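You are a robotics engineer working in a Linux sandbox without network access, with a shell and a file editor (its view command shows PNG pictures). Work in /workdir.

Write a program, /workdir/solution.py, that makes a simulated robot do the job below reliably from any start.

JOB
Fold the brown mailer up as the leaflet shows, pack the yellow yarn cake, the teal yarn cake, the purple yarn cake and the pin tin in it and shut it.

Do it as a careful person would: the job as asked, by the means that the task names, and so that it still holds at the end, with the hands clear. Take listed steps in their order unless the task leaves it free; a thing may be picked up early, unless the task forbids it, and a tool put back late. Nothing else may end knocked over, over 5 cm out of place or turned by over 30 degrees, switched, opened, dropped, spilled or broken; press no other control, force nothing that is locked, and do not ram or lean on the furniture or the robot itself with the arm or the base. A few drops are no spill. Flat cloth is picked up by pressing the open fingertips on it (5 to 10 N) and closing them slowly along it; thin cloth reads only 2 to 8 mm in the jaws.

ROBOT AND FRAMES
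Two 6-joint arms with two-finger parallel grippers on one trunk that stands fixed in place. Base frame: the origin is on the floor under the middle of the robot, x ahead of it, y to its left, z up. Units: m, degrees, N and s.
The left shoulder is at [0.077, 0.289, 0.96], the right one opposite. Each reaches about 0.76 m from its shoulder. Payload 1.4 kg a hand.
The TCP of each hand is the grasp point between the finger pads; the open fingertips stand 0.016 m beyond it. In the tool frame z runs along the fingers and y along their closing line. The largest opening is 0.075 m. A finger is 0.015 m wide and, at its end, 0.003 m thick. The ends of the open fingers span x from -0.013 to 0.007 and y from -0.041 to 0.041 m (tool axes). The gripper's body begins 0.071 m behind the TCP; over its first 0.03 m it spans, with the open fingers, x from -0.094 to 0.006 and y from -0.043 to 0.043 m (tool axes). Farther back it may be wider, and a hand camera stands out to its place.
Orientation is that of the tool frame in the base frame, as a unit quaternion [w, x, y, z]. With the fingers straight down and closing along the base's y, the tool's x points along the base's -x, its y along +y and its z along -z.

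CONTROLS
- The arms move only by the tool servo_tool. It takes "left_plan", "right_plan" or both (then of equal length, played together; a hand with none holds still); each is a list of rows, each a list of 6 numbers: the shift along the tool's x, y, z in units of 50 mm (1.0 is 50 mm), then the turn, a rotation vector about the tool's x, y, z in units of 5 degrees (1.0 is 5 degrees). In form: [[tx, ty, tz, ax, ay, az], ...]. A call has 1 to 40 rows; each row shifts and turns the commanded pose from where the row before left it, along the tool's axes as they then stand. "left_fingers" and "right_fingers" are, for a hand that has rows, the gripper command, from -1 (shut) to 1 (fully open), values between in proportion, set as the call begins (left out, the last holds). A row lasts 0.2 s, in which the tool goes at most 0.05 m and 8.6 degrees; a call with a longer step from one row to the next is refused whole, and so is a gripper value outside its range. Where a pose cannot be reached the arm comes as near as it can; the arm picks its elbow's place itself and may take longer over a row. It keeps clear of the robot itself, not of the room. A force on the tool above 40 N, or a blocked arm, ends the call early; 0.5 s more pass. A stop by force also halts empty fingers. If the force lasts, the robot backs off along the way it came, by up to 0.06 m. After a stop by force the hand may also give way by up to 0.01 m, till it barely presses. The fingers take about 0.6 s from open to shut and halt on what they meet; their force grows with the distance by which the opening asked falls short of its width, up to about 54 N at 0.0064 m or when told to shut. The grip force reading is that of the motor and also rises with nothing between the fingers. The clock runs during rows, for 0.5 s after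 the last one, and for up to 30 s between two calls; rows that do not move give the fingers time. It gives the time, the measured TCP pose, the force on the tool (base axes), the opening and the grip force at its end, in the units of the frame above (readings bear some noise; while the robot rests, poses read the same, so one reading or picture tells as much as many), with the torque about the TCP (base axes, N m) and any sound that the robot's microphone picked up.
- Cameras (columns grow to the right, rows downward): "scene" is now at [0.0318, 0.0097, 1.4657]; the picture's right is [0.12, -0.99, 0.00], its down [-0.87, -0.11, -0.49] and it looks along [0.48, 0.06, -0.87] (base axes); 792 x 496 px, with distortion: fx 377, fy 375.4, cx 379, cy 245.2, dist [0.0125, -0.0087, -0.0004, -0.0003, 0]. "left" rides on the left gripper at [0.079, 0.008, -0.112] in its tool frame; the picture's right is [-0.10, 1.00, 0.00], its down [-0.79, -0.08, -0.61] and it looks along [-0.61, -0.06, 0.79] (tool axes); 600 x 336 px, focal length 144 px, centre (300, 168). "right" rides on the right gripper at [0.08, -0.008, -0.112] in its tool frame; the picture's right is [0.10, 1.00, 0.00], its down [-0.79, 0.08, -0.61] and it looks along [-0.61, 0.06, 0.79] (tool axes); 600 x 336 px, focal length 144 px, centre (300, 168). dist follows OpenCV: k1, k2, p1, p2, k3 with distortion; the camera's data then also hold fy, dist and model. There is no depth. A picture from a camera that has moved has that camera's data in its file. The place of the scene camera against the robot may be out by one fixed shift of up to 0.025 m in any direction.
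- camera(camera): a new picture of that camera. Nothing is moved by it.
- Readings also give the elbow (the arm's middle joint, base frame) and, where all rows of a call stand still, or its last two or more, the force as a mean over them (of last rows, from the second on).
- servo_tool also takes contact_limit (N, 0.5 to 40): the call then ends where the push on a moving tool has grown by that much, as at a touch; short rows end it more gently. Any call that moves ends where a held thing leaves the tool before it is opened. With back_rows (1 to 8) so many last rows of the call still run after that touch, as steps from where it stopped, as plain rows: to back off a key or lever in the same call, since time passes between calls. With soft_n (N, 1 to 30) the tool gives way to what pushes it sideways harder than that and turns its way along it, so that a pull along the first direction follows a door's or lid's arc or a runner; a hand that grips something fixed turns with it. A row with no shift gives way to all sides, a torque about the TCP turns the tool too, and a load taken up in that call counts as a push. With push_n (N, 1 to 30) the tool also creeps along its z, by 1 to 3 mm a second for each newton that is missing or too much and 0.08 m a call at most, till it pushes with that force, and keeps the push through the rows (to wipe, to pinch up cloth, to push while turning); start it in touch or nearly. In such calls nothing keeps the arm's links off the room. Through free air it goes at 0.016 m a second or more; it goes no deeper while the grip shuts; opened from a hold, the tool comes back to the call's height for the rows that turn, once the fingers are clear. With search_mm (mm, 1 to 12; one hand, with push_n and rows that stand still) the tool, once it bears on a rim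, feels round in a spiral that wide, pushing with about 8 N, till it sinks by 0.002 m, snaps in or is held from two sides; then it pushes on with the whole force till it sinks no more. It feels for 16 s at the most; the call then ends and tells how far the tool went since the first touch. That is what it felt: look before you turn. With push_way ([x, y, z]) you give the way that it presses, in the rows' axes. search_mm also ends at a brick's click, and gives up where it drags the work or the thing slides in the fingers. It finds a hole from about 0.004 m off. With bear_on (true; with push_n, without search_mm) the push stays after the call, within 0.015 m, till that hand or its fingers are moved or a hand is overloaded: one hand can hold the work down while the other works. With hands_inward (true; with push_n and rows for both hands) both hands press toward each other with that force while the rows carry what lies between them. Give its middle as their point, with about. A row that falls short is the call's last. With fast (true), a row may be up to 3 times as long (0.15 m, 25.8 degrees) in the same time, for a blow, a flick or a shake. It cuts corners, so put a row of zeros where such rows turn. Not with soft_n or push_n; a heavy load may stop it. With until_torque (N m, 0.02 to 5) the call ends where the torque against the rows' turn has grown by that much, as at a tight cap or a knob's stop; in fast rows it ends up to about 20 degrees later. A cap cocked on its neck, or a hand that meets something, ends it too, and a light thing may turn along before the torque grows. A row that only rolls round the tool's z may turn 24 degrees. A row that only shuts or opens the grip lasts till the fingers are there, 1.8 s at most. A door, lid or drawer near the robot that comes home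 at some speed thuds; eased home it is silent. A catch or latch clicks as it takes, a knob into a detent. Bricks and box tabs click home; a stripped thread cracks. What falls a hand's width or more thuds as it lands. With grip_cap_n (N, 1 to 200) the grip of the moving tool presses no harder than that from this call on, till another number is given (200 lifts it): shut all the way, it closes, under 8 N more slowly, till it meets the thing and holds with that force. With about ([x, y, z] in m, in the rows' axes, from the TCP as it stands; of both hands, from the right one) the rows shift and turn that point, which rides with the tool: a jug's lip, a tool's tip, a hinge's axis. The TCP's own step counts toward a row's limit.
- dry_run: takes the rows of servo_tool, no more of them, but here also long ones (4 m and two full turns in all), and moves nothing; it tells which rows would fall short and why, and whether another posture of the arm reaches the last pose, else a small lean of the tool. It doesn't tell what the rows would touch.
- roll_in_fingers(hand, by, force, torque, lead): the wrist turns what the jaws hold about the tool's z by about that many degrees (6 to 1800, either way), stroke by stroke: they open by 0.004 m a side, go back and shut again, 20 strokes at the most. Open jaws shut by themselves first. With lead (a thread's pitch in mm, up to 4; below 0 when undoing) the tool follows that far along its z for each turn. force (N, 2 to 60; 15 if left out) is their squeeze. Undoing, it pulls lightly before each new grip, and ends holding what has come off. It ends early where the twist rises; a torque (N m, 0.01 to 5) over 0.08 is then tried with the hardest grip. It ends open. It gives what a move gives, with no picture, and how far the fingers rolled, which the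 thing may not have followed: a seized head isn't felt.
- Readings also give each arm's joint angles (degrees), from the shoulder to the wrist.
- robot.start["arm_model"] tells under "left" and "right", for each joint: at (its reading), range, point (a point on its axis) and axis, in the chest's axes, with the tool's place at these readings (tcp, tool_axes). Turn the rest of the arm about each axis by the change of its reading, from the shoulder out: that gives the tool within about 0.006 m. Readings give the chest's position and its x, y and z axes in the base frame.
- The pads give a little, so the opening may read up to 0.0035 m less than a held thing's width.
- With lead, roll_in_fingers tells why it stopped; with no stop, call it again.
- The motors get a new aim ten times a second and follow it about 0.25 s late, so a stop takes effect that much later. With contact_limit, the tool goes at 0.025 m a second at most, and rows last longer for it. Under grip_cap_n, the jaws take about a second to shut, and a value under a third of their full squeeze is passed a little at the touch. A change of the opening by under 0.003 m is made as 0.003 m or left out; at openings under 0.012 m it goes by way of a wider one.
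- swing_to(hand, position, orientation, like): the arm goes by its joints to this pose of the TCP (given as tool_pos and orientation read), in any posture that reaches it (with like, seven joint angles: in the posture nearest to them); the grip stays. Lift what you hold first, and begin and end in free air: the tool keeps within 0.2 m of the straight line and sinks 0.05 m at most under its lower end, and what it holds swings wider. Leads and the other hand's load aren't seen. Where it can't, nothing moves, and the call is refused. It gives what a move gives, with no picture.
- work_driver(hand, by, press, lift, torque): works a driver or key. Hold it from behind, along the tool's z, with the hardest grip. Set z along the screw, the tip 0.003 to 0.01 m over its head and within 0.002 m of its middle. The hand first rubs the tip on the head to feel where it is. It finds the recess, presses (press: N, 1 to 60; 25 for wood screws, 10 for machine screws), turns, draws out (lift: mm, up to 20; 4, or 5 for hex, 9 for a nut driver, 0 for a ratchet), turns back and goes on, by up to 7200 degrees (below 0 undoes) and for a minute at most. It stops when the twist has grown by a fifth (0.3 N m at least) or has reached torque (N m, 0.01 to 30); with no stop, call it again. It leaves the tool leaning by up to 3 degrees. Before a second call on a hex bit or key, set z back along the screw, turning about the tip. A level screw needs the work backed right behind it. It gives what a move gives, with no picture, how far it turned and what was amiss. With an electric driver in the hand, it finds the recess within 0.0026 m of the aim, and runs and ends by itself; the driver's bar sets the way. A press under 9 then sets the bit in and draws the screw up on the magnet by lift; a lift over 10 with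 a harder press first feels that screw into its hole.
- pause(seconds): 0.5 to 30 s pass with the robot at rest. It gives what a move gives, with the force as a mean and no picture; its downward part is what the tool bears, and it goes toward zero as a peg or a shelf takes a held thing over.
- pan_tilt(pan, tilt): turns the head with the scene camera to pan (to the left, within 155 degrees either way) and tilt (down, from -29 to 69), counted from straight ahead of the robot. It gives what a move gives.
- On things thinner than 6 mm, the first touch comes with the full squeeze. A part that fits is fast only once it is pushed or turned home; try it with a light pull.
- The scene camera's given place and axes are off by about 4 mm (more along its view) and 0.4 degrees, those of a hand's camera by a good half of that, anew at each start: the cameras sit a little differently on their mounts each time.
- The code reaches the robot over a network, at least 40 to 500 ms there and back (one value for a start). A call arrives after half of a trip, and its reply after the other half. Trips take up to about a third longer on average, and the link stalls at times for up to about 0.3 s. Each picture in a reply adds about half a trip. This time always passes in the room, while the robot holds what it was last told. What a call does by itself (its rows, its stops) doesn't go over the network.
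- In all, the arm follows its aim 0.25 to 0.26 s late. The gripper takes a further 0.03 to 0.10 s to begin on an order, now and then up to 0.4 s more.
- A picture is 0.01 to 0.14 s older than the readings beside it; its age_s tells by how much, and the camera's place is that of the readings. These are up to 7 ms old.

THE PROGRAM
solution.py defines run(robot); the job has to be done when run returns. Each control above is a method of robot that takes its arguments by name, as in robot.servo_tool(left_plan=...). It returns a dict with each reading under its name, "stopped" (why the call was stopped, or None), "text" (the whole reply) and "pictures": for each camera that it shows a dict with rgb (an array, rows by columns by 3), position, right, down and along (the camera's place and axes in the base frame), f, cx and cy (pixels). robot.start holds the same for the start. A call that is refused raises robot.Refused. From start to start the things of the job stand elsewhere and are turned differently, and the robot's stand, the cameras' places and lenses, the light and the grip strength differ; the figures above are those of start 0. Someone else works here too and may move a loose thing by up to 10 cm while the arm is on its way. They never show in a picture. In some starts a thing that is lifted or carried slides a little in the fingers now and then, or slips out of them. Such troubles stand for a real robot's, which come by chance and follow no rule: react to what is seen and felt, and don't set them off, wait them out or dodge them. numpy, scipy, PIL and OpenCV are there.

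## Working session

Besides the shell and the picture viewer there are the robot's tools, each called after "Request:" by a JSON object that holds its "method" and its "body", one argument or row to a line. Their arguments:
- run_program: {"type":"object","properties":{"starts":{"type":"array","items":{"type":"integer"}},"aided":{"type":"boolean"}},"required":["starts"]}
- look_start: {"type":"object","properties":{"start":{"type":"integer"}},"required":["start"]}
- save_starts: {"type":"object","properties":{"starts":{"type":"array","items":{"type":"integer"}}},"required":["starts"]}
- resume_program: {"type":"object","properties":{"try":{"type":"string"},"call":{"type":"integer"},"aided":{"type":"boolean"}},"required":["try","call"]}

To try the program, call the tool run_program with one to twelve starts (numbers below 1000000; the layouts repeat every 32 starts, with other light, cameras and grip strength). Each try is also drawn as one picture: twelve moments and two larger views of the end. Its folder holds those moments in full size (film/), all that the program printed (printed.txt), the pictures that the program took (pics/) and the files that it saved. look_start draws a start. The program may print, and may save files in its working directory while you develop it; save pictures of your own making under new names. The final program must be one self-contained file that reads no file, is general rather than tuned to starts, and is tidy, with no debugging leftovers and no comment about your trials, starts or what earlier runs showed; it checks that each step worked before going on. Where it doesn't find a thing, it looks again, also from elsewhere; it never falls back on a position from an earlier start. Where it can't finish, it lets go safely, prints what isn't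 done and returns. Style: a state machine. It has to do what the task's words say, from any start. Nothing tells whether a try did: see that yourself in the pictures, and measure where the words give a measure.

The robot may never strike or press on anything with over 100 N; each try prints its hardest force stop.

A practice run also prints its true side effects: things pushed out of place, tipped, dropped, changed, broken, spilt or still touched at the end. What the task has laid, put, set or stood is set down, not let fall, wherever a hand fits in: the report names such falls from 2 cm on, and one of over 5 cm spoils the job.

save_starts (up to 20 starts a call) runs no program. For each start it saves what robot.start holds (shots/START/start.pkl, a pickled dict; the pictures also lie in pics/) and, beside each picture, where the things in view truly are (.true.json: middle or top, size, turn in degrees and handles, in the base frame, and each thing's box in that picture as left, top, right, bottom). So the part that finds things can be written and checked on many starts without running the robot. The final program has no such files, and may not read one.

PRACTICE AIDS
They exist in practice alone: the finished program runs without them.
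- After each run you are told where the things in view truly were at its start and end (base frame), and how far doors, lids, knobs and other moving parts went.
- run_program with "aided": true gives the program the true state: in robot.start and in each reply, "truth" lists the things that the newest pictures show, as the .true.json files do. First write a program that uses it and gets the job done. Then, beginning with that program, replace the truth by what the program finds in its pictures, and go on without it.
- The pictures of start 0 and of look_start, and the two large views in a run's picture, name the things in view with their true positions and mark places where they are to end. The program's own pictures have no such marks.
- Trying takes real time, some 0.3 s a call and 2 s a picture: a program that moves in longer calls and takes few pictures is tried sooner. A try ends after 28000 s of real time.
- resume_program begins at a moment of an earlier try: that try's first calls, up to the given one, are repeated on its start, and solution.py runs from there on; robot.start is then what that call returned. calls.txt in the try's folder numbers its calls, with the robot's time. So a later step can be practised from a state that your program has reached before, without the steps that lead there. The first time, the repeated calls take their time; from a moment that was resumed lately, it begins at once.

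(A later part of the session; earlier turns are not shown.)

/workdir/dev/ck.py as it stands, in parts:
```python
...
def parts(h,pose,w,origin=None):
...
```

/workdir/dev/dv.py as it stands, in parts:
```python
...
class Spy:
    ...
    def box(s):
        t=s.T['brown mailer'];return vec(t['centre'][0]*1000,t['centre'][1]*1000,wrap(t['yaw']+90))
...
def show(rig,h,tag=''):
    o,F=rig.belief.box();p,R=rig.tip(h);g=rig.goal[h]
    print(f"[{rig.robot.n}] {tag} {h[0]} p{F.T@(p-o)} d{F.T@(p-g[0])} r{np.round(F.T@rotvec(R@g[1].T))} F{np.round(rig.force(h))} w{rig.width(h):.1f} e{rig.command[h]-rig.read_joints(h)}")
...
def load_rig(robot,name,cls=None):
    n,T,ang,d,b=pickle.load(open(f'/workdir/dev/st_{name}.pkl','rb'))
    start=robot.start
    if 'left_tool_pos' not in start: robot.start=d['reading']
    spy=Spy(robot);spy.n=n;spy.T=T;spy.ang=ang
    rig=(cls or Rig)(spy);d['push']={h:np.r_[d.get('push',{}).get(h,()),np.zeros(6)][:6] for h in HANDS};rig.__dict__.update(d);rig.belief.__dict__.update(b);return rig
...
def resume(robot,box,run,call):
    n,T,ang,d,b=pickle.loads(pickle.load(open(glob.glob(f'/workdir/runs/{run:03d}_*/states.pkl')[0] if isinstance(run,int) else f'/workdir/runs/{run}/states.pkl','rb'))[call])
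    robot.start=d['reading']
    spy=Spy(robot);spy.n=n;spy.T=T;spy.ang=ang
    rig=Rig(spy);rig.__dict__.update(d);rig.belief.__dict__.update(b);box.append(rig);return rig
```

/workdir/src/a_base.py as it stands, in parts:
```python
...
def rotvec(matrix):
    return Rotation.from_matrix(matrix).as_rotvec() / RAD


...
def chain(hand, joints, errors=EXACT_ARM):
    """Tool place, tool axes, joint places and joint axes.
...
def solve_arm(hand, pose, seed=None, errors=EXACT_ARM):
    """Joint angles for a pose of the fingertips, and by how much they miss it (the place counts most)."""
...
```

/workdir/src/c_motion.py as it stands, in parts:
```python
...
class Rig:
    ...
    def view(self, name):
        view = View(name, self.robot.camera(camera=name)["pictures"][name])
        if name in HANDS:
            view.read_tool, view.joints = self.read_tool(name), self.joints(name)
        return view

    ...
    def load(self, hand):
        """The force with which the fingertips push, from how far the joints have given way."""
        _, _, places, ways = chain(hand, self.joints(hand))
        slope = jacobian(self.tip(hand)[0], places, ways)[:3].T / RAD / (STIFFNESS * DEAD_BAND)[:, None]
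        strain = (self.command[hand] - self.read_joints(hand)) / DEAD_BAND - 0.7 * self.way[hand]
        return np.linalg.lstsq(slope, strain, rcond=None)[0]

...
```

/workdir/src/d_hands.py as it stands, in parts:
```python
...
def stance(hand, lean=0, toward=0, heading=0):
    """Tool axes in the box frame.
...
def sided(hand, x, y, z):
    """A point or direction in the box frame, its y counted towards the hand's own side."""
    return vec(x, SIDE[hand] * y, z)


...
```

```bash
cd /workdir; cat src/b_vision.py dev/dv.py dev/ck.py dev/mont.py; cat solution.py
```

```text
# ---------------------------------------------------------------- pictures

class View:
    """A picture with its camera's lens, and the camera's place as the robot reads it."""

    def __init__(self, name, data):
        self.name = name
        self.rgb = np.asarray(data["rgb"], np.float32)
        self.height, self.width = self.rgb.shape[:2]
        self.focal = vec(data["f"], data.get("fy", data["f"]))
        self.centre = vec(data["cx"], data["cy"])
        self.dist = np.array(data.get("dist", np.zeros(5)), float)
        left, _, right = np.linalg.svd(np.array([data["right"], data["down"], data["along"]]).T)
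        self.read_pose = np.array(data["position"]) * 1000, left @ right

    def project(self, points, pose):
        local = (points - pose[0]) @ pose[1]
        depth = np.maximum(local[..., 2], 1.0)
        x, y = local[..., 0] / depth, local[..., 1] / depth
        if self.dist.any():
            k1, k2, p1, p2, k3 = self.dist
            r2 = np.minimum(x * x + y * y, 2.5)
            gain = 1 + r2 * (k1 + r2 * (k2 + r2 * k3))
            x, y = (x * gain + 2 * p1 * x * y + p2 * (r2 + 2 * x * x),
                    y * gain + p1 * (r2 + 2 * y * y) + 2 * p2 * x * y)
        return np.stack([x, y], -1) * self.focal + self.centre

    def inside(self, pixels, margin=4):
        return np.all((pixels > margin) & (pixels < vec(self.width, self.height) - 1 - margin), axis=-1)


def sample(image, pixels):
    """The image's values at these (fractional) pixels."""
    flat = pixels.reshape(-1, 2).astype(np.float32)
    grid = np.concatenate([flat, np.zeros((256 - len(flat) % 256, 2), np.float32)]).reshape(-1, 256, 2)
    values = cv2.remap(image, grid[..., 0], grid[..., 1], cv2.INTER_LINEAR, borderMode=cv2.BORDER_REPLICATE)
    return values.reshape(-1, *image.shape[2:])[:len(flat)].reshape(*pixels.shape[:-1], *image.shape[2:])


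def warmth(rgb):
    return np.log((rgb[..., 0] + 4) / (rgb[..., 2] + 4))


def edge_samples(spacing=5.0):
    """Points along the panels' edges, in pairs (lower and upper face), with panel numbers and directions."""
    panel, points, ways = [], [], []
    for number, (_, _, _, outline) in enumerate(PANELS.values()):
        for a, b in zip(outline, np.roll(outline, -1, 0)):
            length = np.linalg.norm(b - a)
            count = round(length / spacing) if length > 7 else 0
            for i in range(count):
                for z in (0, CARD):
                    panel.append(number)
                    points.append((*(a + (b - a) * (i + 0.5) / count), z))
                    ways.append((*(b - a) / length, 0))
    return np.array(panel), np.array(points), np.array(ways)


EDGE_PANEL, EDGE_POINTS, EDGE_WAYS = edge_samples()


def folded(frames, panel, points):
    turns = np.array([frames[name][0] for name in PANELS])
    shifts = np.array([frames[name][1] for name in PANELS])
    return np.einsum("nij,nj->ni", turns[panel], points) + shifts[panel]


def clip_near(points, pose, near=10.0):
    """The part of a polygon that lies in front of the camera."""
    depth = (points - pose[0]) @ pose[1][:, 2] - near
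    if depth.min() >= 0:
        return points
    kept = []
    for a, b, da, db in zip(points, np.roll(points, -1, 0), depth, np.roll(depth, -1)):
        if da >= 0:
            kept.append(a)
        if (da >= 0) != (db >= 0):
            kept.append(a + (b - a) * da / (da - db))
    return np.array(kept)


def draw_mailer(view, pose, frames, zoom):
    mask = np.zeros((view.height * zoom, view.width * zoom), np.uint8)
    for name, (frame, shift) in frames.items():
        outline = PANELS[name][3]
        low, high = (np.c_[outline, np.full(len(outline), z)] @ frame.T + shift for z in (0, CARD))
        sides = [np.array([low[i - 1], low[i], high[i], high[i - 1]]) for i in range(len(outline))]
        for face in [low, high] + sides:
            face = clip_near(face, pose)
            if len(face):
                pixels = (view.project(face, pose) + 0.5) * zoom - 0.5
                cv2.fillPoly(mask, [np.round(pixels * 8).astype(np.int32)], 1, shift=3)
    return mask


def silhouette(view, pose, frames, zoom=3):
    """Numbers of the edge samples on the mailer's outline in this view, their pixels and outward normals."""
    mask = draw_mailer(view, pose, frames, zoom)
    points = folded(frames, EDGE_PANEL, EDGE_POINTS)
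    pixels = view.project(points, pose)
    along = view.project(folded(frames, EDGE_PANEL, EDGE_POINTS + 0.1 * EDGE_WAYS), pose) - pixels
    normals = along[:, ::-1] * (1, -1) / (np.linalg.norm(along, axis=1)[:, None] + 1e-12)

    def covered(reach):
        return sample(mask, (pixels + reach * normals + 0.5) * zoom - 0.5) > 0

    ahead, behind = (~(covered(0.8 * s) | covered(1.5 * s) | covered(3 * s)) & covered(-2 * s) for s in (1, -1))
    normals[behind] *= -1
    keep = (ahead | behind) & view.inside(pixels) & ((points - pose[0]) @ pose[1][:, 2] > 20)
    both = keep[::2] & keep[1::2]
    upper_out = np.sum((pixels[1::2] - pixels[::2]) * normals[::2], axis=1) > 0
    keep[::2] &= ~(both & upper_out)
    keep[1::2] &= ~(both & ~upper_out)
    return np.nonzero(keep)[0], pixels[keep], normals[keep]


def find_edges(view, pixels, normals, reach):
    """How far along each normal brown card gives way to a paler ground, and where it does so at all."""
    steps = np.arange(-reach - 3, reach + 3.01, 0.5)
    line = pixels[:, None] + steps[None, :, None] * normals[:, None]
    across = (normals[:, ::-1] * (-1, 1))[:, None]
    colour = sum(sample(view.rgb, line + k * across) for k in (-1, 0, 1)) / 3
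    inner = (colour[:, :-12] + colour[:, 1:-11] + colour[:, 2:-10]) / 3
    outer = (colour[:, 12:] + colour[:, 11:-1] + colour[:, 10:-2]) / 3
    steps, blue = steps[6:-6], colour[..., 2]
    likely = (warmth(inner) - warmth(outer) > 0.2) & (outer[..., 2] > 1.15 * inner[..., 2]) & (inner.sum(-1) > 60)
    rise = (blue[:, 7:-5] + blue[:, 8:-4] - blue[:, 5:-7] - blue[:, 4:-8]) / (outer[..., 2] + 1)
    score = np.where(likely, rise, 0) * np.exp(-0.5 * (steps / reach) ** 2)
    best, rows = score.argmax(1), np.arange(len(pixels))
    found = (score[rows, best] > 0.15) & (best > 0) & (best < len(steps) - 1)
    best = np.clip(best, 1, len(steps) - 2)
    a, b, c = rise[rows, best - 1], rise[rows, best], rise[rows, best + 1]
    return steps[best] + 0.5 * np.clip(0.5 * (a - c) / np.minimum(a - 2 * b + c, -1e-6), -1, 1), found


# ---------------------------------------------------------------- what the robot believes

def state_layout():
    """Where each unknown sits in the state vector, and its spread at the outset."""
    arm = [1.4] * 6 + [6] * 3 + [0.7] * 3 + [1.5] * 3
    lens = [2.2] * 3 + [0.3] * 3
    blocks = [("left", arm), ("right", arm), ("left camera", lens), ("right camera", lens),
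              ("scene camera", [13] * 3 + [0.4] * 3), ("box", [100, 100, 30]), ("table", [3]),
              ("creases", [0.01] * len(CREASES)), ("jitter", [0.5] * 3 + [0.1] * 3)]
    where, spread = {}, []
    for name, values in blocks:
        where[name] = np.arange(len(spread), len(spread) + len(values))
        spread += values
    return where, np.array(spread, float)


WHERE, SPREAD = state_layout()


class Belief:
    """A Kalman filter over the arms' and cameras' errors, the mailer's place and its creases' angles."""

    def __init__(self):
        self.state = np.zeros(len(SPREAD))
        self.state[WHERE["table"]] = 720
        self.cover = np.diag(SPREAD ** 2)

    def __getitem__(self, name):
        return self.state[WHERE[name]]

    def reset(self, index, value, spread):
        self.cover[index, :] = self.cover[:, index] = 0
        self.cover[index, index] = np.square(spread)
        self.state[index] = value

    def loosen_box(self, shift, angle):
        self.cover[WHERE["box"], WHERE["box"]] += vec(shift, shift, angle) ** 2

    def expect(self, angles, spread):
        for name, angle in angles.items():
            self.reset(WHERE["creases"][CREASES.index(name)], angle, spread)

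    def angles(self, state=None):
        return dict(zip(CREASES, (self.state if state is None else state)[WHERE["creases"]]))

    def box(self, state=None):
        state = self.state if state is None else state
        x, y, yaw = state[WHERE["box"]]
        return vec(x, y, state[WHERE["table"]][0]), rz(yaw)

    def camera(self, view, state=None):
        """The camera's true pose in the base frame."""
        state = self.state if state is None else state
        lens = state[WHERE[view.name + " camera"]]
        place, axes = view.read_pose
        if view.name in HANDS:
            read_place, read_axes = view.read_tool
            at, frame = chain(view.name, view.joints, state[WHERE[view.name]])[:2]
            place = at + frame @ (read_axes.T @ (place - read_place) + lens[:3])
            axes = frame @ turn(lens[3:]) @ read_axes.T @ axes
        else:
            place, axes = place + lens[:3], turn(lens[3:]) @ axes
        jitter = state[WHERE["jitter"]]
        return place + jitter[:3], turn(jitter[3:]) @ axes

    def camera_on_box(self, view, state=None):
        (place, axes), (origin, frame) = self.camera(view, state), self.box(state)
        return frame.T @ (place - origin), frame.T @ axes

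    def pixels(self, view, index, state):
        points = folded(panel_frames(self.angles(state)), EDGE_PANEL[index], EDGE_POINTS[index])
        return view.project(points, self.camera_on_box(view, state))

    def involved(self, view):
        names = [view.name + " camera", "box", "table", "creases", "jitter"] + [view.name] * (view.name in HANDS)
        return np.concatenate([WHERE[name] for name in names])

    def update(self, view, reaches=(12, 8, 5, 3, 2.5), noise=0.6):
        """Fit the mailer's outline in the view; gives the share of the outline that was found."""
        self.reset(WHERE["jitter"], 0, SPREAD[WHERE["jitter"]] * (1 if view.name in HANDS else 0.1))
        state, certainty = self.state.copy(), np.linalg.inv(self.cover)
        for reach in reaches:
            index, pixels, normals = silhouette(view, self.camera_on_box(view, state), panel_frames(self.angles(state)))
            if len(index) < 10:
                return 0.0
            offsets, found = find_edges(view, pixels, normals, reach)
            if found.sum() < 10:
                return 0.0
            index, targets, normals = index[found], (pixels + offsets[:, None] * normals)[found], normals[found]

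            def misses(trial):
                return np.sum((self.pixels(view, index, trial) - targets) * normals, axis=1)

            miss, slope = misses(state), np.zeros((len(index), len(state)))
            for i in self.involved(view):
                slope[:, i] = (misses(state + 0.01 * np.eye(len(state))[i]) - miss) / 0.01
            for _ in range(4):
                weight = 1 / (1 + (miss / (reach / 4)) ** 2) / max(noise, reach / 4) ** 2
                total = (slope.T * weight) @ slope + certainty
                state = state - np.linalg.solve(total, slope.T @ (weight * miss) + certainty @ (state - self.state))
                miss = misses(state)
        self.state, self.cover = state, np.linalg.inv(total)
        self.last = dict(targets=targets, miss=miss, index=index, of=len(found))
        return np.sum(np.abs(miss) < 1.2) / len(found)
import sys,glob,pickle,time,os
for _f in sorted(glob.glob('/workdir/src/*.py')): exec(compile(open(_f).read(),_f,'exec'))
np.set_printoptions(precision=1,suppress=True,linewidth=200)
TN={'front wall':'front','back wall':'back','lid':'lid','tuck flap':'tuck'}
for a in HANDS: TN.update({a+' outer wall':a+' outer',a+' wall top':a+' rim',a+' inner wall':a+' inner',a+' front ear':a+' front ear',a+' back ear':a+' back ear',a+' lid wing':a+' wing'})
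SHORT={n:(n if ' ' not in n else n[0].upper()+''.join(w[0] for w in n.split()[1:])) for n in CREASES}
class Spy:
    """wraps robot; keeps truth"""
    def __init__(s,robot):
        s.r=robot;s.start=robot.start;s.Refused=robot.Refused;s.T={};s.ang={};s.fresh={};s.n=0;s.note(robot.start)
    def note(s,r):
        tr=r.get('truth') or []
        if isinstance(tr,dict): tr=tr['things']
        if tr: s.fresh={}
        for t in tr:
            n=t['name'].replace('brown mailer ','');s.T[n]=t
            if n in TN: s.ang[TN[n]]=s.fresh[TN[n]]=t['now']
        ex=[l for l in r['text'].split('\n') if l and not l.startswith(('time','left_','right_','chest','head','left joints','right joints','truth','camera','picture'))]
        if (ex or r['stopped']) and not r['pictures']: print(f'   ![{s.n}]',r['stopped'],[e[:160] for e in ex])
    def __getattr__(s,k):
        f=getattr(s.r,k)
        def g(**kw):
            r=f(**kw);s.n+=1;s.note(r);return r
        return g
    def box(s):
        t=s.T['brown mailer'];return vec(t['centre'][0]*1000,t['centre'][1]*1000,wrap(t['yaw']+90))
    def say(s):
        t=s.T['brown mailer']
        return f"box{s.box()} z{t['centre'][2]*1000-720:.0f} t{t['tilt']} "+' '.join(f'{SHORT[n]}:{s.fresh[n]:.0f}' for n in CREASES if n in s.fresh and abs(s.fresh[n])>.5)
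def show(rig,h,tag=''):
    o,F=rig.belief.box();p,R=rig.tip(h);g=rig.goal[h]
    print(f"[{rig.robot.n}] {tag} {h[0]} p{F.T@(p-o)} d{F.T@(p-g[0])} r{np.round(F.T@rotvec(R@g[1].T))} F{np.round(rig.force(h))} w{rig.width(h):.1f} e{rig.command[h]-rig.read_joints(h)}")
def overlay(rig,view,S=2):
    b=rig.belief;pose=b.camera_on_box(view)
    im=cv2.resize(view.rgb,None,fx=S,fy=S,interpolation=cv2.INTER_CUBIC).clip(0,255).astype(np.uint8)
    for n,(Q,o) in panel_frames(b.angles()).items():
        W=clip_near(np.c_[PANELS[n][3],np.full(len(PANELS[n][3]),1.5)]@Q.T+o,pose)
        if len(W): cv2.polylines(im,[np.round(((view.project(W,pose)+.5)*S-.5)*8).astype(np.int32)],True,(0,0,255),1,cv2.LINE_AA,3)
    if hasattr(b,'last'):
        for p in b.last['targets']: cv2.circle(im,tuple(np.round((p+.5)*S-.5).astype(int)),1,(0,255,0),-1)
    return im
def save_rig(rig,name):
    pickle.dump((rig.robot.n,rig.robot.T,rig.robot.ang,{k:v for k,v in rig.__dict__.items() if k not in('robot','belief')},rig.belief.__dict__),open(f'/workdir/dev/st_{name}.pkl','wb'));print('SAVED',name,'call',rig.robot.n)
def load_rig(robot,name,cls=None):
    n,T,ang,d,b=pickle.load(open(f'/workdir/dev/st_{name}.pkl','rb'))
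    start=robot.start
    if 'left_tool_pos' not in start: robot.start=d['reading']
    spy=Spy(robot);spy.n=n;spy.T=T;spy.ang=ang
    rig=(cls or Rig)(spy);d['push']={h:np.r_[d.get('push',{}).get(h,()),np.zeros(6)][:6] for h in HANDS};rig.__dict__.update(d);rig.belief.__dict__.update(b);return rig
def W(rig,p,R):
    o,F=rig.belief.box();return o+F@np.array(p,float),F@R
PARKS={'left':(vec(260,350,960),DOWN),'right':(vec(260,-350,960),DOWN)}
def calibrate(rig):
    b=rig.belief
    for h in HANDS:
        p,R=PARKS[h];q=np.roll(Rotation.from_matrix(R).as_quat(),1)
        rig.reading=rig.robot.swing_to(hand=h,position=list(p/1000),orientation=list(q));rig.command[h]=solve_arm(h,(p+R@TIP,R),rig.read_joints(h))[0]
    rig.reading=rig.robot.pan_tilt(pan=0,tilt=62)
    v=rig.view('scene');b.reset(WHERE['box'],rig.robot.box(),[1,1,.3]);b.reset(WHERE['table'],720,.1)
    print('scene',b.update(v,(20,12,8,5,3,2.5)),b['scene camera'])
    for h,s in SIDE.items():
        out=[]
        for p,R in [((20,110,110),rz(-30)),((70,40,60),ry(-25)@rz(-70)),((-20,30,50),rx(-30)@rz(-90)),((30,140,50),rx(-30)@rz(0)),((60,20,50),rx(-25)@ry(-20)@rz(20)),((-20,60,60),ry(15)@rz(-20))]:
            M=np.diag([1,s,1.]);rig.move({h:W(rig,M@p,M@R@M@DOWN)},{h:0},step=30,hold=3)
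            out.append(round(float(b.update(rig.view(h),(25,16,10,6,4,2.5) if not out else (10,6,4,2.5))),2))
        print(h,out,b[h],b[h+' camera'])
        rig.move({h:PARKS[h]},step=30)
def peek(rig,tag='',cam='scene'):
    v=rig.view(cam);print(f'[{rig.robot.n}] {tag}',rig.robot.say());return v
def br(rig,h,tag,off=0):
    o,F=rig.belief.box();p,R=rig.tip(h);g=rig.goal[h]
    print(f"{tag} {h[0]}{F.T@(p+R[:,1]*off-o)} d{np.round(F.T@(p-g[0]))} L{F.T@rig.load(h)} w{rig.width(h):.1f}",end=' | ')

def ang(rig,tag,*names):
    rig.view('scene');print(f'[{rig.robot.n}]',tag,{SHORT[n]:rig.robot.fresh.get(n) for n in names},rig.robot.box())

def relocate(rig):
    rig.belief.reset(WHERE['box'],rig.robot.box(),[1,1,.3])
def A(rig,tag='',cam='scene'):
    rig.view(cam);print(f'[{rig.robot.n}]',tag,rig.robot.say())

import atexit
SNAPS={}
def snap(rig):
    if isinstance(rig.robot,Spy):
        d={k:v for k,v in rig.__dict__.items() if k not in('robot','belief')}
        d['reading']={k:v for k,v in d['reading'].items() if k not in('pictures','truth')}
        SNAPS[rig.robot.n]=pickle.dumps((rig.robot.n,rig.robot.T,rig.robot.ang,d,{k:v for k,v in rig.belief.__dict__.items() if k!='last'}))
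def _hook(name):
    f=getattr(Rig,name)
    def g(self,*a,**k):
        snap(self);return f(self,*a,**k)
    setattr(Rig,name,g)
for _n in('move','view','settle'): _hook(_n)
def dev(f):
    def run(robot):
        box=[]
        try: f(robot,box)
        finally:
            if box and sys.exc_info()[0] is None: snap(box[0]);print('END call',box[0].robot.n)
            pickle.dump(SNAPS,open('states.pkl','wb'))
    return run
def resume(robot,box,run,call):
    n,T,ang,d,b=pickle.loads(pickle.load(open(glob.glob(f'/workdir/runs/{run:03d}_*/states.pkl')[0] if isinstance(run,int) else f'/workdir/runs/{run}/states.pkl','rb'))[call])
    robot.start=d['reading']
    spy=Spy(robot);spy.n=n;spy.T=T;spy.ang=ang
    rig=Rig(spy);rig.__dict__.update(d);rig.belief.__dict__.update(b);box.append(rig);return rig
# clearance checker (dev only)
exec(open('/workdir/dev/dv.py').read())
def _t(z): return np.interp(z,[-76,-36,0],[27,10,3])
def _xs(z): return np.interp(z,[-69,-51,0],[-94,-50,-7])
def finger_pts(w):
    P=[]
    for z in np.r_[0:-70:-4]:
        xs=np.linspace(6,_xs(z),max(3,int((6-_xs(z))/6)))
        for s in(1,-1):
            for x in xs:
                P+= [(x,s*w/2,z),(x,s*(w/2+_t(z)),z)]
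    return np.array(P)
def box_pts(lo,hi,st=10):
    g=[np.linspace(a,b,max(2,int((b-a)/st)+1)) for a,b in zip(lo,hi)]
    P=np.stack(np.meshgrid(*g),-1).reshape(-1,3)
    return P[((P==np.array(lo))|(P==np.array(hi))).any(1)]
BODY=box_pts((-94,-47,-111),(7,47,-71))
_a=np.linspace(0,2*np.pi,16,endpoint=False)
BODY=np.r_[BODY,[(-44+34*np.cos(a),34*np.sin(a),z) for a in _a for z in (-120,-135,-150,-165)]]
def cam_pts(h):
    s=SIDE[h];return np.r_[box_pts((74,s*8-14,-153),(102,s*8+14,-125),7),[(x,0,-139-(88-x)*.15) for x in range(0,80,6)]]
_sph=np.array([unit(v) for v in np.random.RandomState(0).randn(60,3)])
FIELD={}
for n,(p,c,a,o) in PANELS.items():
    m=np.ones((900,900),np.uint8);cv2.fillPoly(m,[np.round((o+450)*8).astype(np.int32)],0,shift=3)
    FIELD[n]=cv2.distanceTransform(m,cv2.DIST_L2,5)
ORIGIN=vec(388,-22,720)
def parts(h,pose,w,origin=None):
    origin=ORIGIN if origin is None else origin
    p,R=pose;q,miss=solve_arm(h,(p+origin,R))
    pl=chain(h,q)[2]-origin
    f=finger_pts(w)
    out={'tip':f[f[:,2]>-13]@R.T+p,'fing':f[f[:,2]<=-13]@R.T+p,'body':BODY@R.T+p,'cam':cam_pts(h)@R.T+p,
         'wrist':np.concatenate([pl[j]+r*_sph for j,r in((3,45),(4,42),(5,38))]),
         'arm':np.concatenate([pl[2]+(pl[3]-pl[2])*k+35*_sph for k in(0,.2,.4,.6,.8)])}
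    return out,q,miss
def clear(pts,angles,skip=()):
    res={}
    fr=panel_frames(angles)
    for part,P in pts.items():
        if part!='tip': res[part,'table']=P[:,2].min()-(0 if part!='fing' else -8)
        for n,(Q,o) in fr.items():
            if n in skip or (part,n) in skip: continue
            L=(P-o)@Q;ij=np.clip(np.round(L[:,:2]+450).astype(int),0,899)
            d=np.hypot(FIELD[n][ij[:,1],ij[:,0]],np.maximum(np.abs(L[:,2]-1.5)-1.5,0))
            res[part,n]=d.min()
        if part in('wrist','body','cam'):
            B=P+ORIGIN;res[part,'plate']=np.hypot(np.maximum(B[:,0]-160,0),np.maximum(np.abs(B[:,2]-890)-15,0)).min()
    return res
def hands_gap(a,b):
    from scipy.spatial import cKDTree
    return cKDTree(np.concatenate(list(a.values()))).query(np.concatenate(list(b.values())))[0].min()
def margin(q): return np.minimum(q-JOINT_LOW,JOINT_HIGH-q)
def rep(h,pose,w,angles,lim=8,tag='',other=None,skip=()):
    pts,q,miss=parts(h,pose,w);c=clear(pts,angles,skip)
    s=' '.join(f'{a}/{SHORT.get(b,b)}:{d:.0f}' for (a,b),d in sorted(c.items(),key=lambda t:t[1]) if d<lim)
    print(tag,f'q{np.round(q).astype(int)}','MISS %.0f'%miss if miss>1 else '',s,'gap%.0f'%hands_gap(pts,other) if other else '');return pts
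def draw(angles,hands,views=((0,0),(90,0),(0,90)),S=1.3,size=400):
    ims=[]
    for az,el in views:
        V=rx(-90+el)@rz(90-az) ; im=np.full((size,size,3),255,np.uint8)
        def pr(P):
            L=(np.asarray(P)-(20,0,70))@V.T;return np.stack([size/2+S*L[...,0],size/2-S*L[...,1]],-1)
        for n,(Q,o) in panel_frames(angles).items():
            Wp=np.c_[PANELS[n][3],np.full(len(PANELS[n][3]),1.5)]@Q.T+o
            cv2.polylines(im,[np.round(pr(Wp)).astype(np.int32)],True,(30,90,160),1,cv2.LINE_AA)
        for pts,col in zip(hands,((200,0,0),(0,140,0))):
            for k,P in pts.items():
                for u in pr(P): cv2.circle(im,tuple(np.round(u).astype(int)),0,col if k not in('wrist','arm') else (170,170,170),-1)
        ims.append(im)
    return np.hstack(ims)
import sys,glob,os
from PIL import Image, ImageDraw
# usage: mont.py run cols scale [crop l,t,r,b] names...
runs=sorted(glob.glob('/workdir/runs/*'),key=lambda p:int(os.path.basename(p).split('_')[0]))
run=runs[int(sys.argv[1])] if sys.argv[1].startswith('-') else glob.glob(f'/workdir/runs/{int(sys.argv[1]):03d}_*')[0]
cols=int(sys.argv[2]);sc=float(sys.argv[3]);names=sys.argv[4:];crop=None
if ',' in names[0]: crop=tuple(map(int,names[0].split(',')));names=names[1:]
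fs=[]
for n in names:
    sl=slice(None)
    if ':' in n:
        n,*a=n.split(':'); sl=slice(*[int(x) if x else None for x in a])
    fs+=sorted(glob.glob(f'{run}/pics/*{n}*.png'),key=lambda p:int(os.path.basename(p).split('_')[0]))[sl]
ims=[]
for f in fs:
    im=Image.open(f).convert('RGB')
    if crop and ('scene' in f or not any('scene' in g for g in fs)): im=im.crop(crop)
    k=sc if not ims or 'scene' in f else ims[0].width/im.width;im=im.resize((int(im.width*k),int(im.height*k)),Image.LANCZOS); ImageDraw.Draw(im).text((3,3),os.path.basename(f)[:-4],fill=(255,0,0)); ims.append(im)
w=max(i.width for i in ims);h=max(i.height for i in ims)
M=Image.new('RGB',(w*min(cols,len(ims)),h*((len(ims)+cols-1)//cols)))
for i,im in enumerate(ims): M.paste(im,(i%cols*w,i//cols*h))
M.save('/workdir/dev/m.png'); print(run,M.size,len(ims))
exec(open('/workdir/dev/dv.py').read())
@dev
def run(robot,box):
    rig=load_rig(robot,'home12b');box.append(rig);G={'left':(0,125),'right':(0,-125)}
    slide(rig,G,vec(420,-22,0));park(rig,*HANDS);A(rig,'A');relocate(rig)
    pry_front(rig);A(rig,'pried');relocate(rig)
    slide(rig,G,vec(390,-22,0));park(rig,*HANDS);A(rig,'B');relocate(rig)
    pry_flaps(rig);A(rig,'pried');relocate(rig)
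    raise_back(rig);A(rig,'back');relocate(rig)
    raise_front(rig);A(rig,'front');relocate(rig)
    for h in('right','left'):
        hold_down(rig,OTHER[h],5,55,stance(OTHER[h],30,90,90))
        for w in('front','back'):
            fold_ear(rig,h,w);A(rig,h+w)
        lift_off(rig,OTHER[h]);park(rig,*HANDS);A(rig,h);relocate(rig)
```

```bash
cd /workdir; ls runs/034_start12 runs/034_start12/pics runs/034_start12/film | head -60; cat runs/034_start12/calls.txt | sed -n 112,124p | cut -c1-200
```

```text
runs/034_start12:
calls.txt
film
film.png
pics
printed.txt
solution.py
states.pkl

runs/034_start12/film:
00_199s.png
01_211s.png
02_229s.png
03_252s.png
04_287s.png
05_313s.png
06_352s.png
07_375s.png
08_416s.png
09_462s.png
10_483s.png
11_488s.png

runs/034_start12/pics:
134_scene.json
134_scene.png
144_scene.json
144_scene.png
154_scene.json
154_scene.png
164_scene.json
164_scene.png
194_scene.json
194_scene.png
213_scene.json
213_scene.png
226_scene.json
226_scene.png
235_scene.json
235_scene.png
241_scene.json
241_scene.png
244_scene.json
244_scene.png
253_scene.json
253_scene.png
259_scene.json
259_scene.png
262_scene.json
262_scene.png
112 215.7 s servo_tool
113 216.0 s camera
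114 220.4 s servo_tool
115 222.5 s servo_tool
116 224.1 s servo_tool
117 225.9 s servo_tool
118 227.3 s servo_tool
119 229.1 s servo_tool
120 233.5 s servo_tool
121 235.6 s servo_tool
122 235.9 s camera
123 240.0 s servo_tool
124 242.3 s servo_tool
```

View /workdir/start0/pics/000_scene.png

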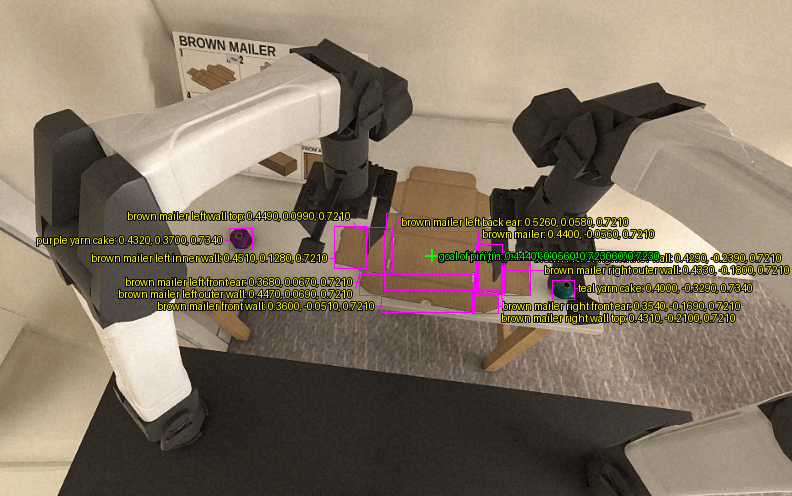

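```bash
cd /workdir; cat > solution.py <<'EOF'
exec(open('/workdir/dev/dv.py').read())
@dev
def run(robot,box):
    rig=load_rig(robot,'home12b');box.append(rig)
    h='right';rs=np.random.RandomState(1);out=[]
    p0,R0=chain(h,rig.command[h])[:2]
    while len(out)<900:
        p=vec(rs.uniform(250,420),rs.uniform(-250,80),rs.uniform(720,800));st=(rs.uniform(10,68),rs.uniform(-50,100),rs.uniform(-100,160))
        R=stance(h,*st);q,miss=solve_arm(h,(p,R))
        if miss>.5: continue
        t,R=chain(h,q)[:2]
        r=robot.dry_run(right_plan=[np.r_[R0.T@(t-p0)/50,rotvec(R0.T@R)/5].tolist()])
        txt=[l for l in r['text'].split('\n') if l and not l.startswith(('time','left_','right_','chest','head'))]
        out.append((p,st,q,' '.join(txt)))
        if len(out)<8: print(p,np.round(st),out[-1][3][:300])
    pickle.dump(out,open('/workdir/dev/body.pkl','wb'))
EOF
```

```text
(no output)
```

Request:
{"method": "resume_program", "body": {
  "try": "runs/027_start12",
  "call": 104,
  "aided": true
}}

```text
start 12: the program ran to its end; ended at 475 s after 900 calls; force stops 0; side effects: none; picture: runs/035_start12/film.png
truly, at the start (base frame, m): brown mailer middle [0.384, -0.015, 0.721], turned -78.0 degrees; yellow yarn cake middle [0.503, -0.303, 0.734], turned 29.0 degrees; brown mailer inside top [0.388, -0.015, 0.723], turned -78.0 degrees; teal yarn cake middle [0.309, -0.266, 0.734], turned -35.0 degrees; purple yarn cake middle [0.41, 0.251, 0.734], turned -152.0 degrees; pin tin middle [0.492, 0.182, 0.73], turned 15.0 degrees; brown mailer right front ear middle [0.33, -0.147, 0.721], turned to -0.0 degrees (shut 90.0, open 0.0); brown mailer right wall top middle [0.415, -0.167, 0.721], turned to 0.0 degrees (shut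 90.0, open 0.0); brown mailer right inner wall middle [0.421, -0.196, 0.721], turned to 0.0 degrees (shut 90.0, open 0.0); brown mailer right outer wall middle [0.409, -0.138, 0.721], turned to -0.0 degrees (shut 90.0, open 0.0); brown mailer right back ear middle [0.485, -0.116, 0.721], turned to 0.0 degrees (shut 90.0, open 0.0); brown mailer front wall middle [0.305, -0.031, 0.721], turned to 0.0 degrees (shut 90.0, open 0.0); brown mailer back wall middle [0.463, 0.001, 0.721], turned to -0.0 degrees (shut 90.0, open 0.0); brown mailer right lid wing middle [0.562, -0.087, 0.721], turned to 0.0 degrees (shut 90.0, open 0.0); brown mailer lid middle [0.54, 0.016, 0.721], turned to -0.0 degrees (shut 90.0, open 0.0); brown mailer left front ear middle [0.283, 0.085, 0.721], turned to -0.0 degrees (shut 90.0, open 0.0)
truly, at the end (base frame, m): brown mailer middle [0.39, -0.021, 0.722], turned -90.0 degrees; yellow yarn cake middle [0.47, -0.289, 0.734], turned 30.0 degrees; brown mailer inside top [0.394, -0.021, 0.723], turned -90.0 degrees; teal yarn cake middle [0.284, -0.328, 0.734], turned -35.0 degrees; purple yarn cake middle [0.301, 0.33, 0.734], turned -152.0 degrees; pin tin middle [0.401, 0.39, 0.73], turned 14.0 degrees; brown mailer right inner wall middle [0.39, -0.205, 0.722], turned to -0.0 degrees (shut 90.0, open 0.0); brown mailer right front ear middle [0.311, -0.139, 0.722], turned to 0.0 degrees (shut 90.0, open 0.0); brown mailer right wall top middle [0.39, -0.176, 0.722], turned to 0.1 degrees (shut 90.0, open 0.0); brown mailer left inner wall middle [0.39, 0.163, 0.722], turned to -0.0 degrees (shut 90.0, open 0.0); brown mailer right outer wall middle [0.39, -0.146, 0.722], turned to -0.0 degrees (shut 90.0, open 0.0); brown mailer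 left wall top middle [0.39, 0.134, 0.722], turned to 0.1 degrees (shut 90.0, open 0.0); brown mailer left front ear middle [0.311, 0.097, 0.722], turned to 0.0 degrees (shut 90.0, open 0.0); brown mailer left outer wall middle [0.39, 0.104, 0.722], turned to -0.0 degrees (shut 90.0, open 0.0); brown mailer right back ear middle [0.469, -0.14, 0.722], turned to 0.0 degrees (shut 90.0, open 0.0); brown mailer left back ear middle [0.469, 0.097, 0.722], turned to 0.0 degrees (shut 90.0, open 0.0)
truly, parts that move: brown mailer right front ear turns from 90 (shut) to 0 (open) degrees: -0 at the start, -0 to -0 on the way, 0 at the end; brown mailer right wall top turns from 90 (shut) to 0 (open) degrees: 0 at the start, 0 to 0.1 on the way, 0.1 at the end; brown mailer right inner wall turns from 90 (shut) to 0 (open) degrees: 0 at the start, 0 to 0 on the way, -0 at the end; brown mailer right outer wall turns from 90 (shut) to 0 (open) degrees: -0 at the start, -0 to -0 on the way, -0 at the end; brown mailer right back ear turns from 90 (shut) to 0 (open) degrees: 0 at the start, 0 to 0 on the way, 0 at the end; brown mailer front wall turns from 90 (shut) to 0 (open) degrees: 0 at the start, 0 to 0 on the way, 0 at the end; brown mailer back wall turns from 90 (shut) to 0 (open) degrees: -0 at the start, -0 to -0 on the way, -0 at the end; brown mailer right lid wing turns from 90 (shut) to 0 (open) degrees: 0 at the start, 0 to 0 on the way, 0 at the end
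[ 281.7 -136.   751.7] [41. 13. 78.] every row is in reach
[284.8  39.8 722.2] [49. 13. 45.] right hand would fall short: row 1 (row 1: the arm would meet the robot's body; short by 0.159 m and 22.0 degrees; no clear posture reaches the last pose from here; it does with the tool turned by [6.0, 10.0, 10.0] degrees about the base axes)
[ 273.9 -184.6  784.1] [66. -3. 80.] right hand would fall short: row 1 (row 1: the arm would meet the robot's body; short by 0.142 m and 54.0 degrees; no clear posture reaches the last pose from here; it does with the tool turned by [-6.0, 24.0, -17.0] degrees about the base axes)
[399.   45.2 726.8] [ 12. -25. 128.] every row is in reach
[ 266.7 -111.   796.6] [ 41.  54. -18.] right hand would fall short: row 1 (row 1: the arm would meet the robot's body; short by 0.003 m and 0.0 degrees; no clear posture reaches the last pose from here; it does with the tool turned by [-14.0, 6.0, -3.0] degrees about the base axes)
[366.7  25.4 721.5] [54. 98. 95.] every row is in reach
[297.7  10.5 728.3] [ 36.  86. -24.] every row is in reach
END call 104
```

```bash
cd /workdir; cat > /tmp/b.py <<'EOF'
exec(open('/workdir/dev/ck.py').read())
out=pickle.load(open('/workdir/dev/body.pkl','rb'))
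import collections
print(collections.Counter(o[3][:70] for o in out))
rows=[]
for p,st,q,t in out:
    R=stance('right',*st)
    pts,q,m=parts('right',(p,R),0,np.zeros(3))
    d={}
    for k in('body','cam','wrist','arm'):
        B=pts[k];d[k]=np.hypot(np.maximum(B[:,0]-160,0),np.maximum(np.abs(B[:,2]-890)-15,0)).min()
    pl=chain('right',q)[2]
    rows.append((min(d.values()),'meet' in t,'no clear' in t,d,pl,p,st))
rows.sort(key=lambda r:r[0])
import numpy as np
for lo,hi in((0,1),(1,10),(10,20),(20,30),(30,40),(40,50),(50,60),(60,80),(80,100),(100,300)):
    s=[r for r in rows if lo<=r[0]<hi];print(lo,hi,len(s),sum(r[1] for r in s),sum(r[2] for r in s))
for r in [r for r in rows if r[2]][-12:]: print({k:round(v) for k,v in r[3].items()},r[4][3],r[4][4],r[5],np.round(r[6]))
print()
for r in [r for r in rows if not r[1]][:12]: print({k:round(v) for k,v in r[3].items()},r[4][3],r[4][4],r[5],np.round(r[6]))
EOF
python3 /tmp/b.py
```

```text
Counter({'every row is in reach': 713, 'right hand would fall short: row 1 (row 1: the arm would meet the robo': 187})
0 1 158 125 118
1 10 51 18 16
10 20 62 22 16
20 30 51 10 8
30 40 73 6 5
40 50 50 3 1
50 60 63 0 0
60 80 112 2 0
80 100 88 1 0
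100 300 192 0 0
{'body': 62, 'cam': 22, 'wrist': 43, 'arm': 89} [ 208.5 -278.3  975.7] [ 278.1 -268.1  930. ] [ 296.6 -214.2  740.9] [ 29.  20. -39.]
{'body': 71, 'cam': 25, 'wrist': 72, 'arm': 113} [248.  -13.9 999. ] [276.3  29.1 932.8] [293.3  -2.2 742.5] [ 25. -11. -23.]
{'body': 35, 'cam': 26, 'wrist': 35, 'arm': 95} [ 175.  -178.1  987.5] [ 228.3 -121.5  956.1] [ 301.6 -111.6  771.7] [45. 13.  0.]
{'body': 53, 'cam': 57, 'wrist': 27, 'arm': 78} [ 191.7 -240.5  966.4] [ 261.  -209.3  930.9] [ 301.  -193.6  735.2] [37. 26. 33.]
{'body': 32, 'cam': 31, 'wrist': 29, 'arm': 82} [203.1  -4.1 978.8] [228.8  49.1 919.2] [272.   42.4 732.2] [ 31.   4. -27.]
{'body': 60, 'cam': 42, 'wrist': 29, 'arm': 76} [ 197.1 -151.6  965.6] [252.7 -91.5 947. ] [316.4 -20.2 774.3] [50. 34. -7.]
{'body': 58, 'cam': 31, 'wrist': 63, 'arm': 103} [ 226.9 -174.   989.1] [ 281.6 -132.6  940.8] [ 273.3 -110.   741.8] [27. 51. 35.]
{'body': 57, 'cam': 32, 'wrist': 58, 'arm': 115} [ 238.5  -29.2 1005.9] [261.3   5.4 933. ] [293.2 -54.8 754.3] [ 32. -31. -36.]
{'body': 92, 'cam': 33, 'wrist': 100, 'arm': 116} [ 314.1 -430.1  912.9] [ 313.9 -430.   829. ] [ 270.5 -246.5  764.6] [ 63.  79. -12.]
{'body': 70, 'cam': 38, 'wrist': 34, 'arm': 55} [237.3 -87.3 917.5] [256.  -65.  838.9] [ 297.2 -227.   728.6] [ 52. -46.  40.]
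{'body': 61, 'cam': 36, 'wrist': 51, 'arm': 78} [247.4  60.7 959. ] [252.   69.5 875.7] [318.8 -86.4 776.1] [ 59. -41.  18.]
{'body': 51, 'cam': 42, 'wrist': 52, 'arm': 97} [234.7  12.4 986.9] [253.   45.2 912. ] [277.2 -21.8 733.4] [ 30. -32. -25.]

{'body': 2, 'cam': 25, 'wrist': 0, 'arm': 74} [ 149.  -153.7  964.1] [186.6 -91.9 921.5] [ 281.7 -136.   751.7] [41. 13. 78.]
{'body': 42, 'cam': 0, 'wrist': 43, 'arm': 110} [ 230.7   -6.7 1003.4] [245.1  18.  924.5] [ 267.4 -113.4  775.6] [ 34. -43.  39.]
{'body': 57, 'cam': 0, 'wrist': 78, 'arm': 150} [ 263.5   65.3 1047.4] [283.4 101.  974.1] [253.7  62.8 786.2] [ 11. -24. -14.]
{'body': 21, 'cam': 56, 'wrist': 0, 'arm': 49} [170.1 -46.7 941.3] [203.3  29.6 930.1] [314.   71.3 768.4] [58. 36. 63.]
{'body': 41, 'cam': 115, 'wrist': 0, 'arm': 50} [ 190.2 -253.9  931.6] [ 260.5 -229.   893.2] [ 283.8 -109.2  747.5] [ 56.  82. 135.]
{'body': 64, 'cam': 0, 'wrist': 65, 'arm': 122} [ 248.   -64.5 1007.9] [270.9 -35.8 932.4] [ 292.1 -163.5  780. ] [ 37. -41.  32.]
{'body': 16, 'cam': 0, 'wrist': 41, 'arm': 143} [ 218.4   19.6 1049.8] [234.6  52.2 974.2] [250.5   5.7 791.7] [ 24. -32. -43.]
{'body': 44, 'cam': 0, 'wrist': 67, 'arm': 129} [ 255.2   30.6 1020. ] [277.9  68.9 948.8] [256.4   2.4 761.5] [10. -8. 39.]
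{'body': 69, 'cam': 106, 'wrist': 0, 'arm': 44} [ 195.1 -181.5  924.8] [ 249.2 -133.9  881.8] [ 373.  -214.   763.5] [ 46. -14. 138.]
{'body': 56, 'cam': 119, 'wrist': 0, 'arm': 32} [ 180.1 -251.4  912.2] [ 254.4 -221.4  887.2] [ 340.5 -156.   729.8] [ 49.  52. 125.]
{'body': 92, 'cam': 0, 'wrist': 104, 'arm': 159} [ 264.3 -128.4 1049.4] [312.3 -88.1 993.5] [300.3 -74.1 797. ] [ 21.  26. -11.]
{'body': 44, 'cam': 0, 'wrist': 49, 'arm': 138} [ 218.8  -42.1 1040.4] [243.6  -1.8 971.1] [277.3 -89.4 795.7] [ 32. -22.  22.]
```

```bash
cd /workdir; cat > /tmp/b.py <<'EOF'
exec(open('/workdir/dev/ck.py').read())
from scipy.optimize import differential_evolution, minimize
out=pickle.load(open('/workdir/dev/body.pkl','rb'))
out=[o for o in out if not('meet' in o[3] and 'no clear' not in o[3])]
y=np.array(['meet' in o[3] for o in out]);print(len(y),y.sum())
P=np.array([o[0] for o in out]);R=np.array([stance('right',*o[1]) for o in out]);PL=np.array([chain('right',o[2])[2] for o in out])
def dist(B,xf,zl,zh): 
    dx=B[...,0]-xf;dz=np.maximum(zl-B[...,2],B[...,2]-zh)
    return np.hypot(np.maximum(dx,0),np.maximum(dz,0))+np.minimum(np.maximum(dx,dz),0)
def cl(v):
    xf,zl,zh=v[:3]
    c=P+R@v[3:6];b=P+R@v[7:10];b2=P+R@v[14:17]
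    D=[dist(c,xf,zl,zh)-v[6],dist(b,xf,zl,zh)-v[10],dist(PL[:,3],xf,zl,zh)-v[11],dist(PL[:,4],xf,zl,zh)-v[12],dist(PL[:,5],xf,zl,zh)-v[13],dist(b2,xf,zl,zh)-v[17]]
    return np.array(D)
def loss(v):
    d=cl(v).min(0);return np.logaddexp(0,np.where(y,d,-d)/3).sum()
B=[(150,175),(600,900),(880,960),(60,110),(-25,25),(-170,-100),(15,70),(-90,-20),(-30,30),(-170,-70),(10,80),(20,80),(20,80),(20,80),(-60,90),(-60,60),(-200,-60),(0,70)]
r=differential_evolution(loss,B,maxiter=400,popsize=12,seed=0,polish=True)
print(r.fun,r.x);D=cl(r.x);d=D.min(0);print('errors',((d<0)!=y).sum(),np.sort(d[y])[-10:],np.sort(d[~y])[:10],np.bincount(D.argmin(0)[y]))
EOF
python3 /tmp/b.py
```

```text
877 164
21.801547756859012 [ 155.4  648.9  880.    85.8   -5.9 -161.6   15.   -87.4   30.  -115.1   13.7   42.2   42.5   30.6   65.   -24.7 -140.2    2.3]
errors 9 [-3.8 -3.5 -2.5 -1.2 -0.7 -0.3  0.3  1.5  2.3  3.9] [-3.4 -2.4 -1.7 -0.7 -0.6  0.2  1.1  1.7  2.   2.9] [94 14 21 29  5  1]
```

```bash
cd /workdir; python3 - <<'EOF'
s=open('dev/ck.py').read()
s=s.replace("""        if part in('wrist','body','cam'):
            B=P+ORIGIN;res[part,'plate']=np.hypot(np.maximum(B[:,0]-160,0),np.maximum(np.abs(B[:,2]-890)-15,0)).min()""","""        if part in('wrist','body','cam'):
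            B=P+ORIGIN;dx=B[:,0]-155;dz=B[:,2]-880;res[part,'plate']=(np.hypot(np.maximum(dx,0),np.maximum(dz,0))+np.minimum(np.maximum(dx,dz),0)).min()-(15 if part=='cam' else 0)-12""")
s=s.replace("((3,45),(4,42),(5,38))","((3,42),(4,42),(5,34))")
open('dev/ck.py','w').write(s)
EOF
cat > /tmp/c.py <<'EOF'
exec(open('/workdir/dev/ck.py').read())
for bx in(390,420,450):
  ORIGIN=vec(bx,-22,720)
  for y in(-55,55):
    for ln in(0,25):
      s=''
      for tilt in(0,20,30,40):
        R=ry(tilt)@stance('right',ln,90,90)
        q,m=solve_arm('right',(ORIGIN+vec(-80,y,5),R));s+=f' {np.round(q).astype(int)} {m:.0f}'
      print(bx,y,ln,s)
EOF
python3 /tmp/c.py
```

```text
390 -55 0  [ 47  40 109  30  90 -43] 0 [ 41  53  88  54  77 -51] 0 [ 38  61  75  68  72 -56] 0 [ 36  72  59  83  68 -61] 0
390 -55 25  [ 37  30 130   5  70 -51] 0 [ 31  42 109  33  59 -56] 0 [ 29  50  97  47  54 -59] 0 [ 27  60  83  62  50 -63] 0
390 55 0  [ 56  55  80  45  90 -34] 0 [ 50  70  53  70  75 -41] 0 [ 48  80  35  84  68 -46] 1 [ 45  80  36  84  62 -48] 6
390 55 25  [ 50  40 111  10  74 -37] 0 [ 43  51  90  34  59 -41] 0 [ 41  59  78  48  52 -44] 0 [ 39  70  61  64  46 -48] 0
420 -55 0  [ 44  43 103  34  90 -46] 0 [ 38  57  79  60  78 -54] 0 [ 36  67  63  75  73 -58] 0 [ 34  74  53  84  69 -62] 3
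420 -55 25  [ 34  33 123   9  69 -54] 0 [ 28  46 100  38  59 -58] 0 [ 27  55  87  54  55 -62] 0 [ 25  66  71  70  51 -65] 0
420 55 0  [ 53  59  72  49  90 -37] 0 [ 48  78  36  80  75 -44] 0 [ 45  82  30  84  69 -47] 4 [ 43  82  31  84  63 -49] 9
420 55 25  [ 47  43 104  14  73 -41] 0 [ 41  56  81  40  59 -44] 0 [ 39  65  66  56  52 -47] 0 [ 37  78  44  75  47 -51] 0
450 -55 0  [ 41  47  96  37  90 -49] 0 [ 36  63  68  66  79 -56] 0 [ 34  75  47  83  74 -60] 0 [ 32  75  47  84  70 -62] 6
450 -55 25  [ 31  37 116  14  69 -57] 0 [ 26  51  91  44  59 -61] 0 [ 25  61  75  61  55 -64] 0 [ 23  73  56  79  52 -67] 0
450 55 0  [ 51  63  63  53  90 -39] 0 [ 45  81  30  80  76 -46] 3 [ 43  81  30  80  70 -48] 8 [ 41  81  30  81  64 -50] 13
450 55 25  [ 44  47  97  19  72 -44] 0 [ 38  61  70  47  58 -47] 0 [ 36  72  51  65  52 -50] 0 [ 35  84  30  81  47 -51] 2
```

```bash
cd /workdir; cat > solution.py <<'EOF'
exec(open('/workdir/dev/dv.py').read())
_w=work
def work(rig,hand,aims,*a,**k):
    r=_w(rig,hand,aims,*a,**k);show(rig,hand);rig.view(hand);print('    ',rig.robot.fresh.get('front'),rig.robot.box());return r
@dev
def run(robot,box):
    rig=resume(robot,box,34,113)
    hand='right'
    print(pry(rig, hand, sided(hand, -54, 55, 0), vec(-1, 0, 0), 52.5, stance(hand, 0, 0, 90), 28))
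EOF
```

```text
(no output)
```

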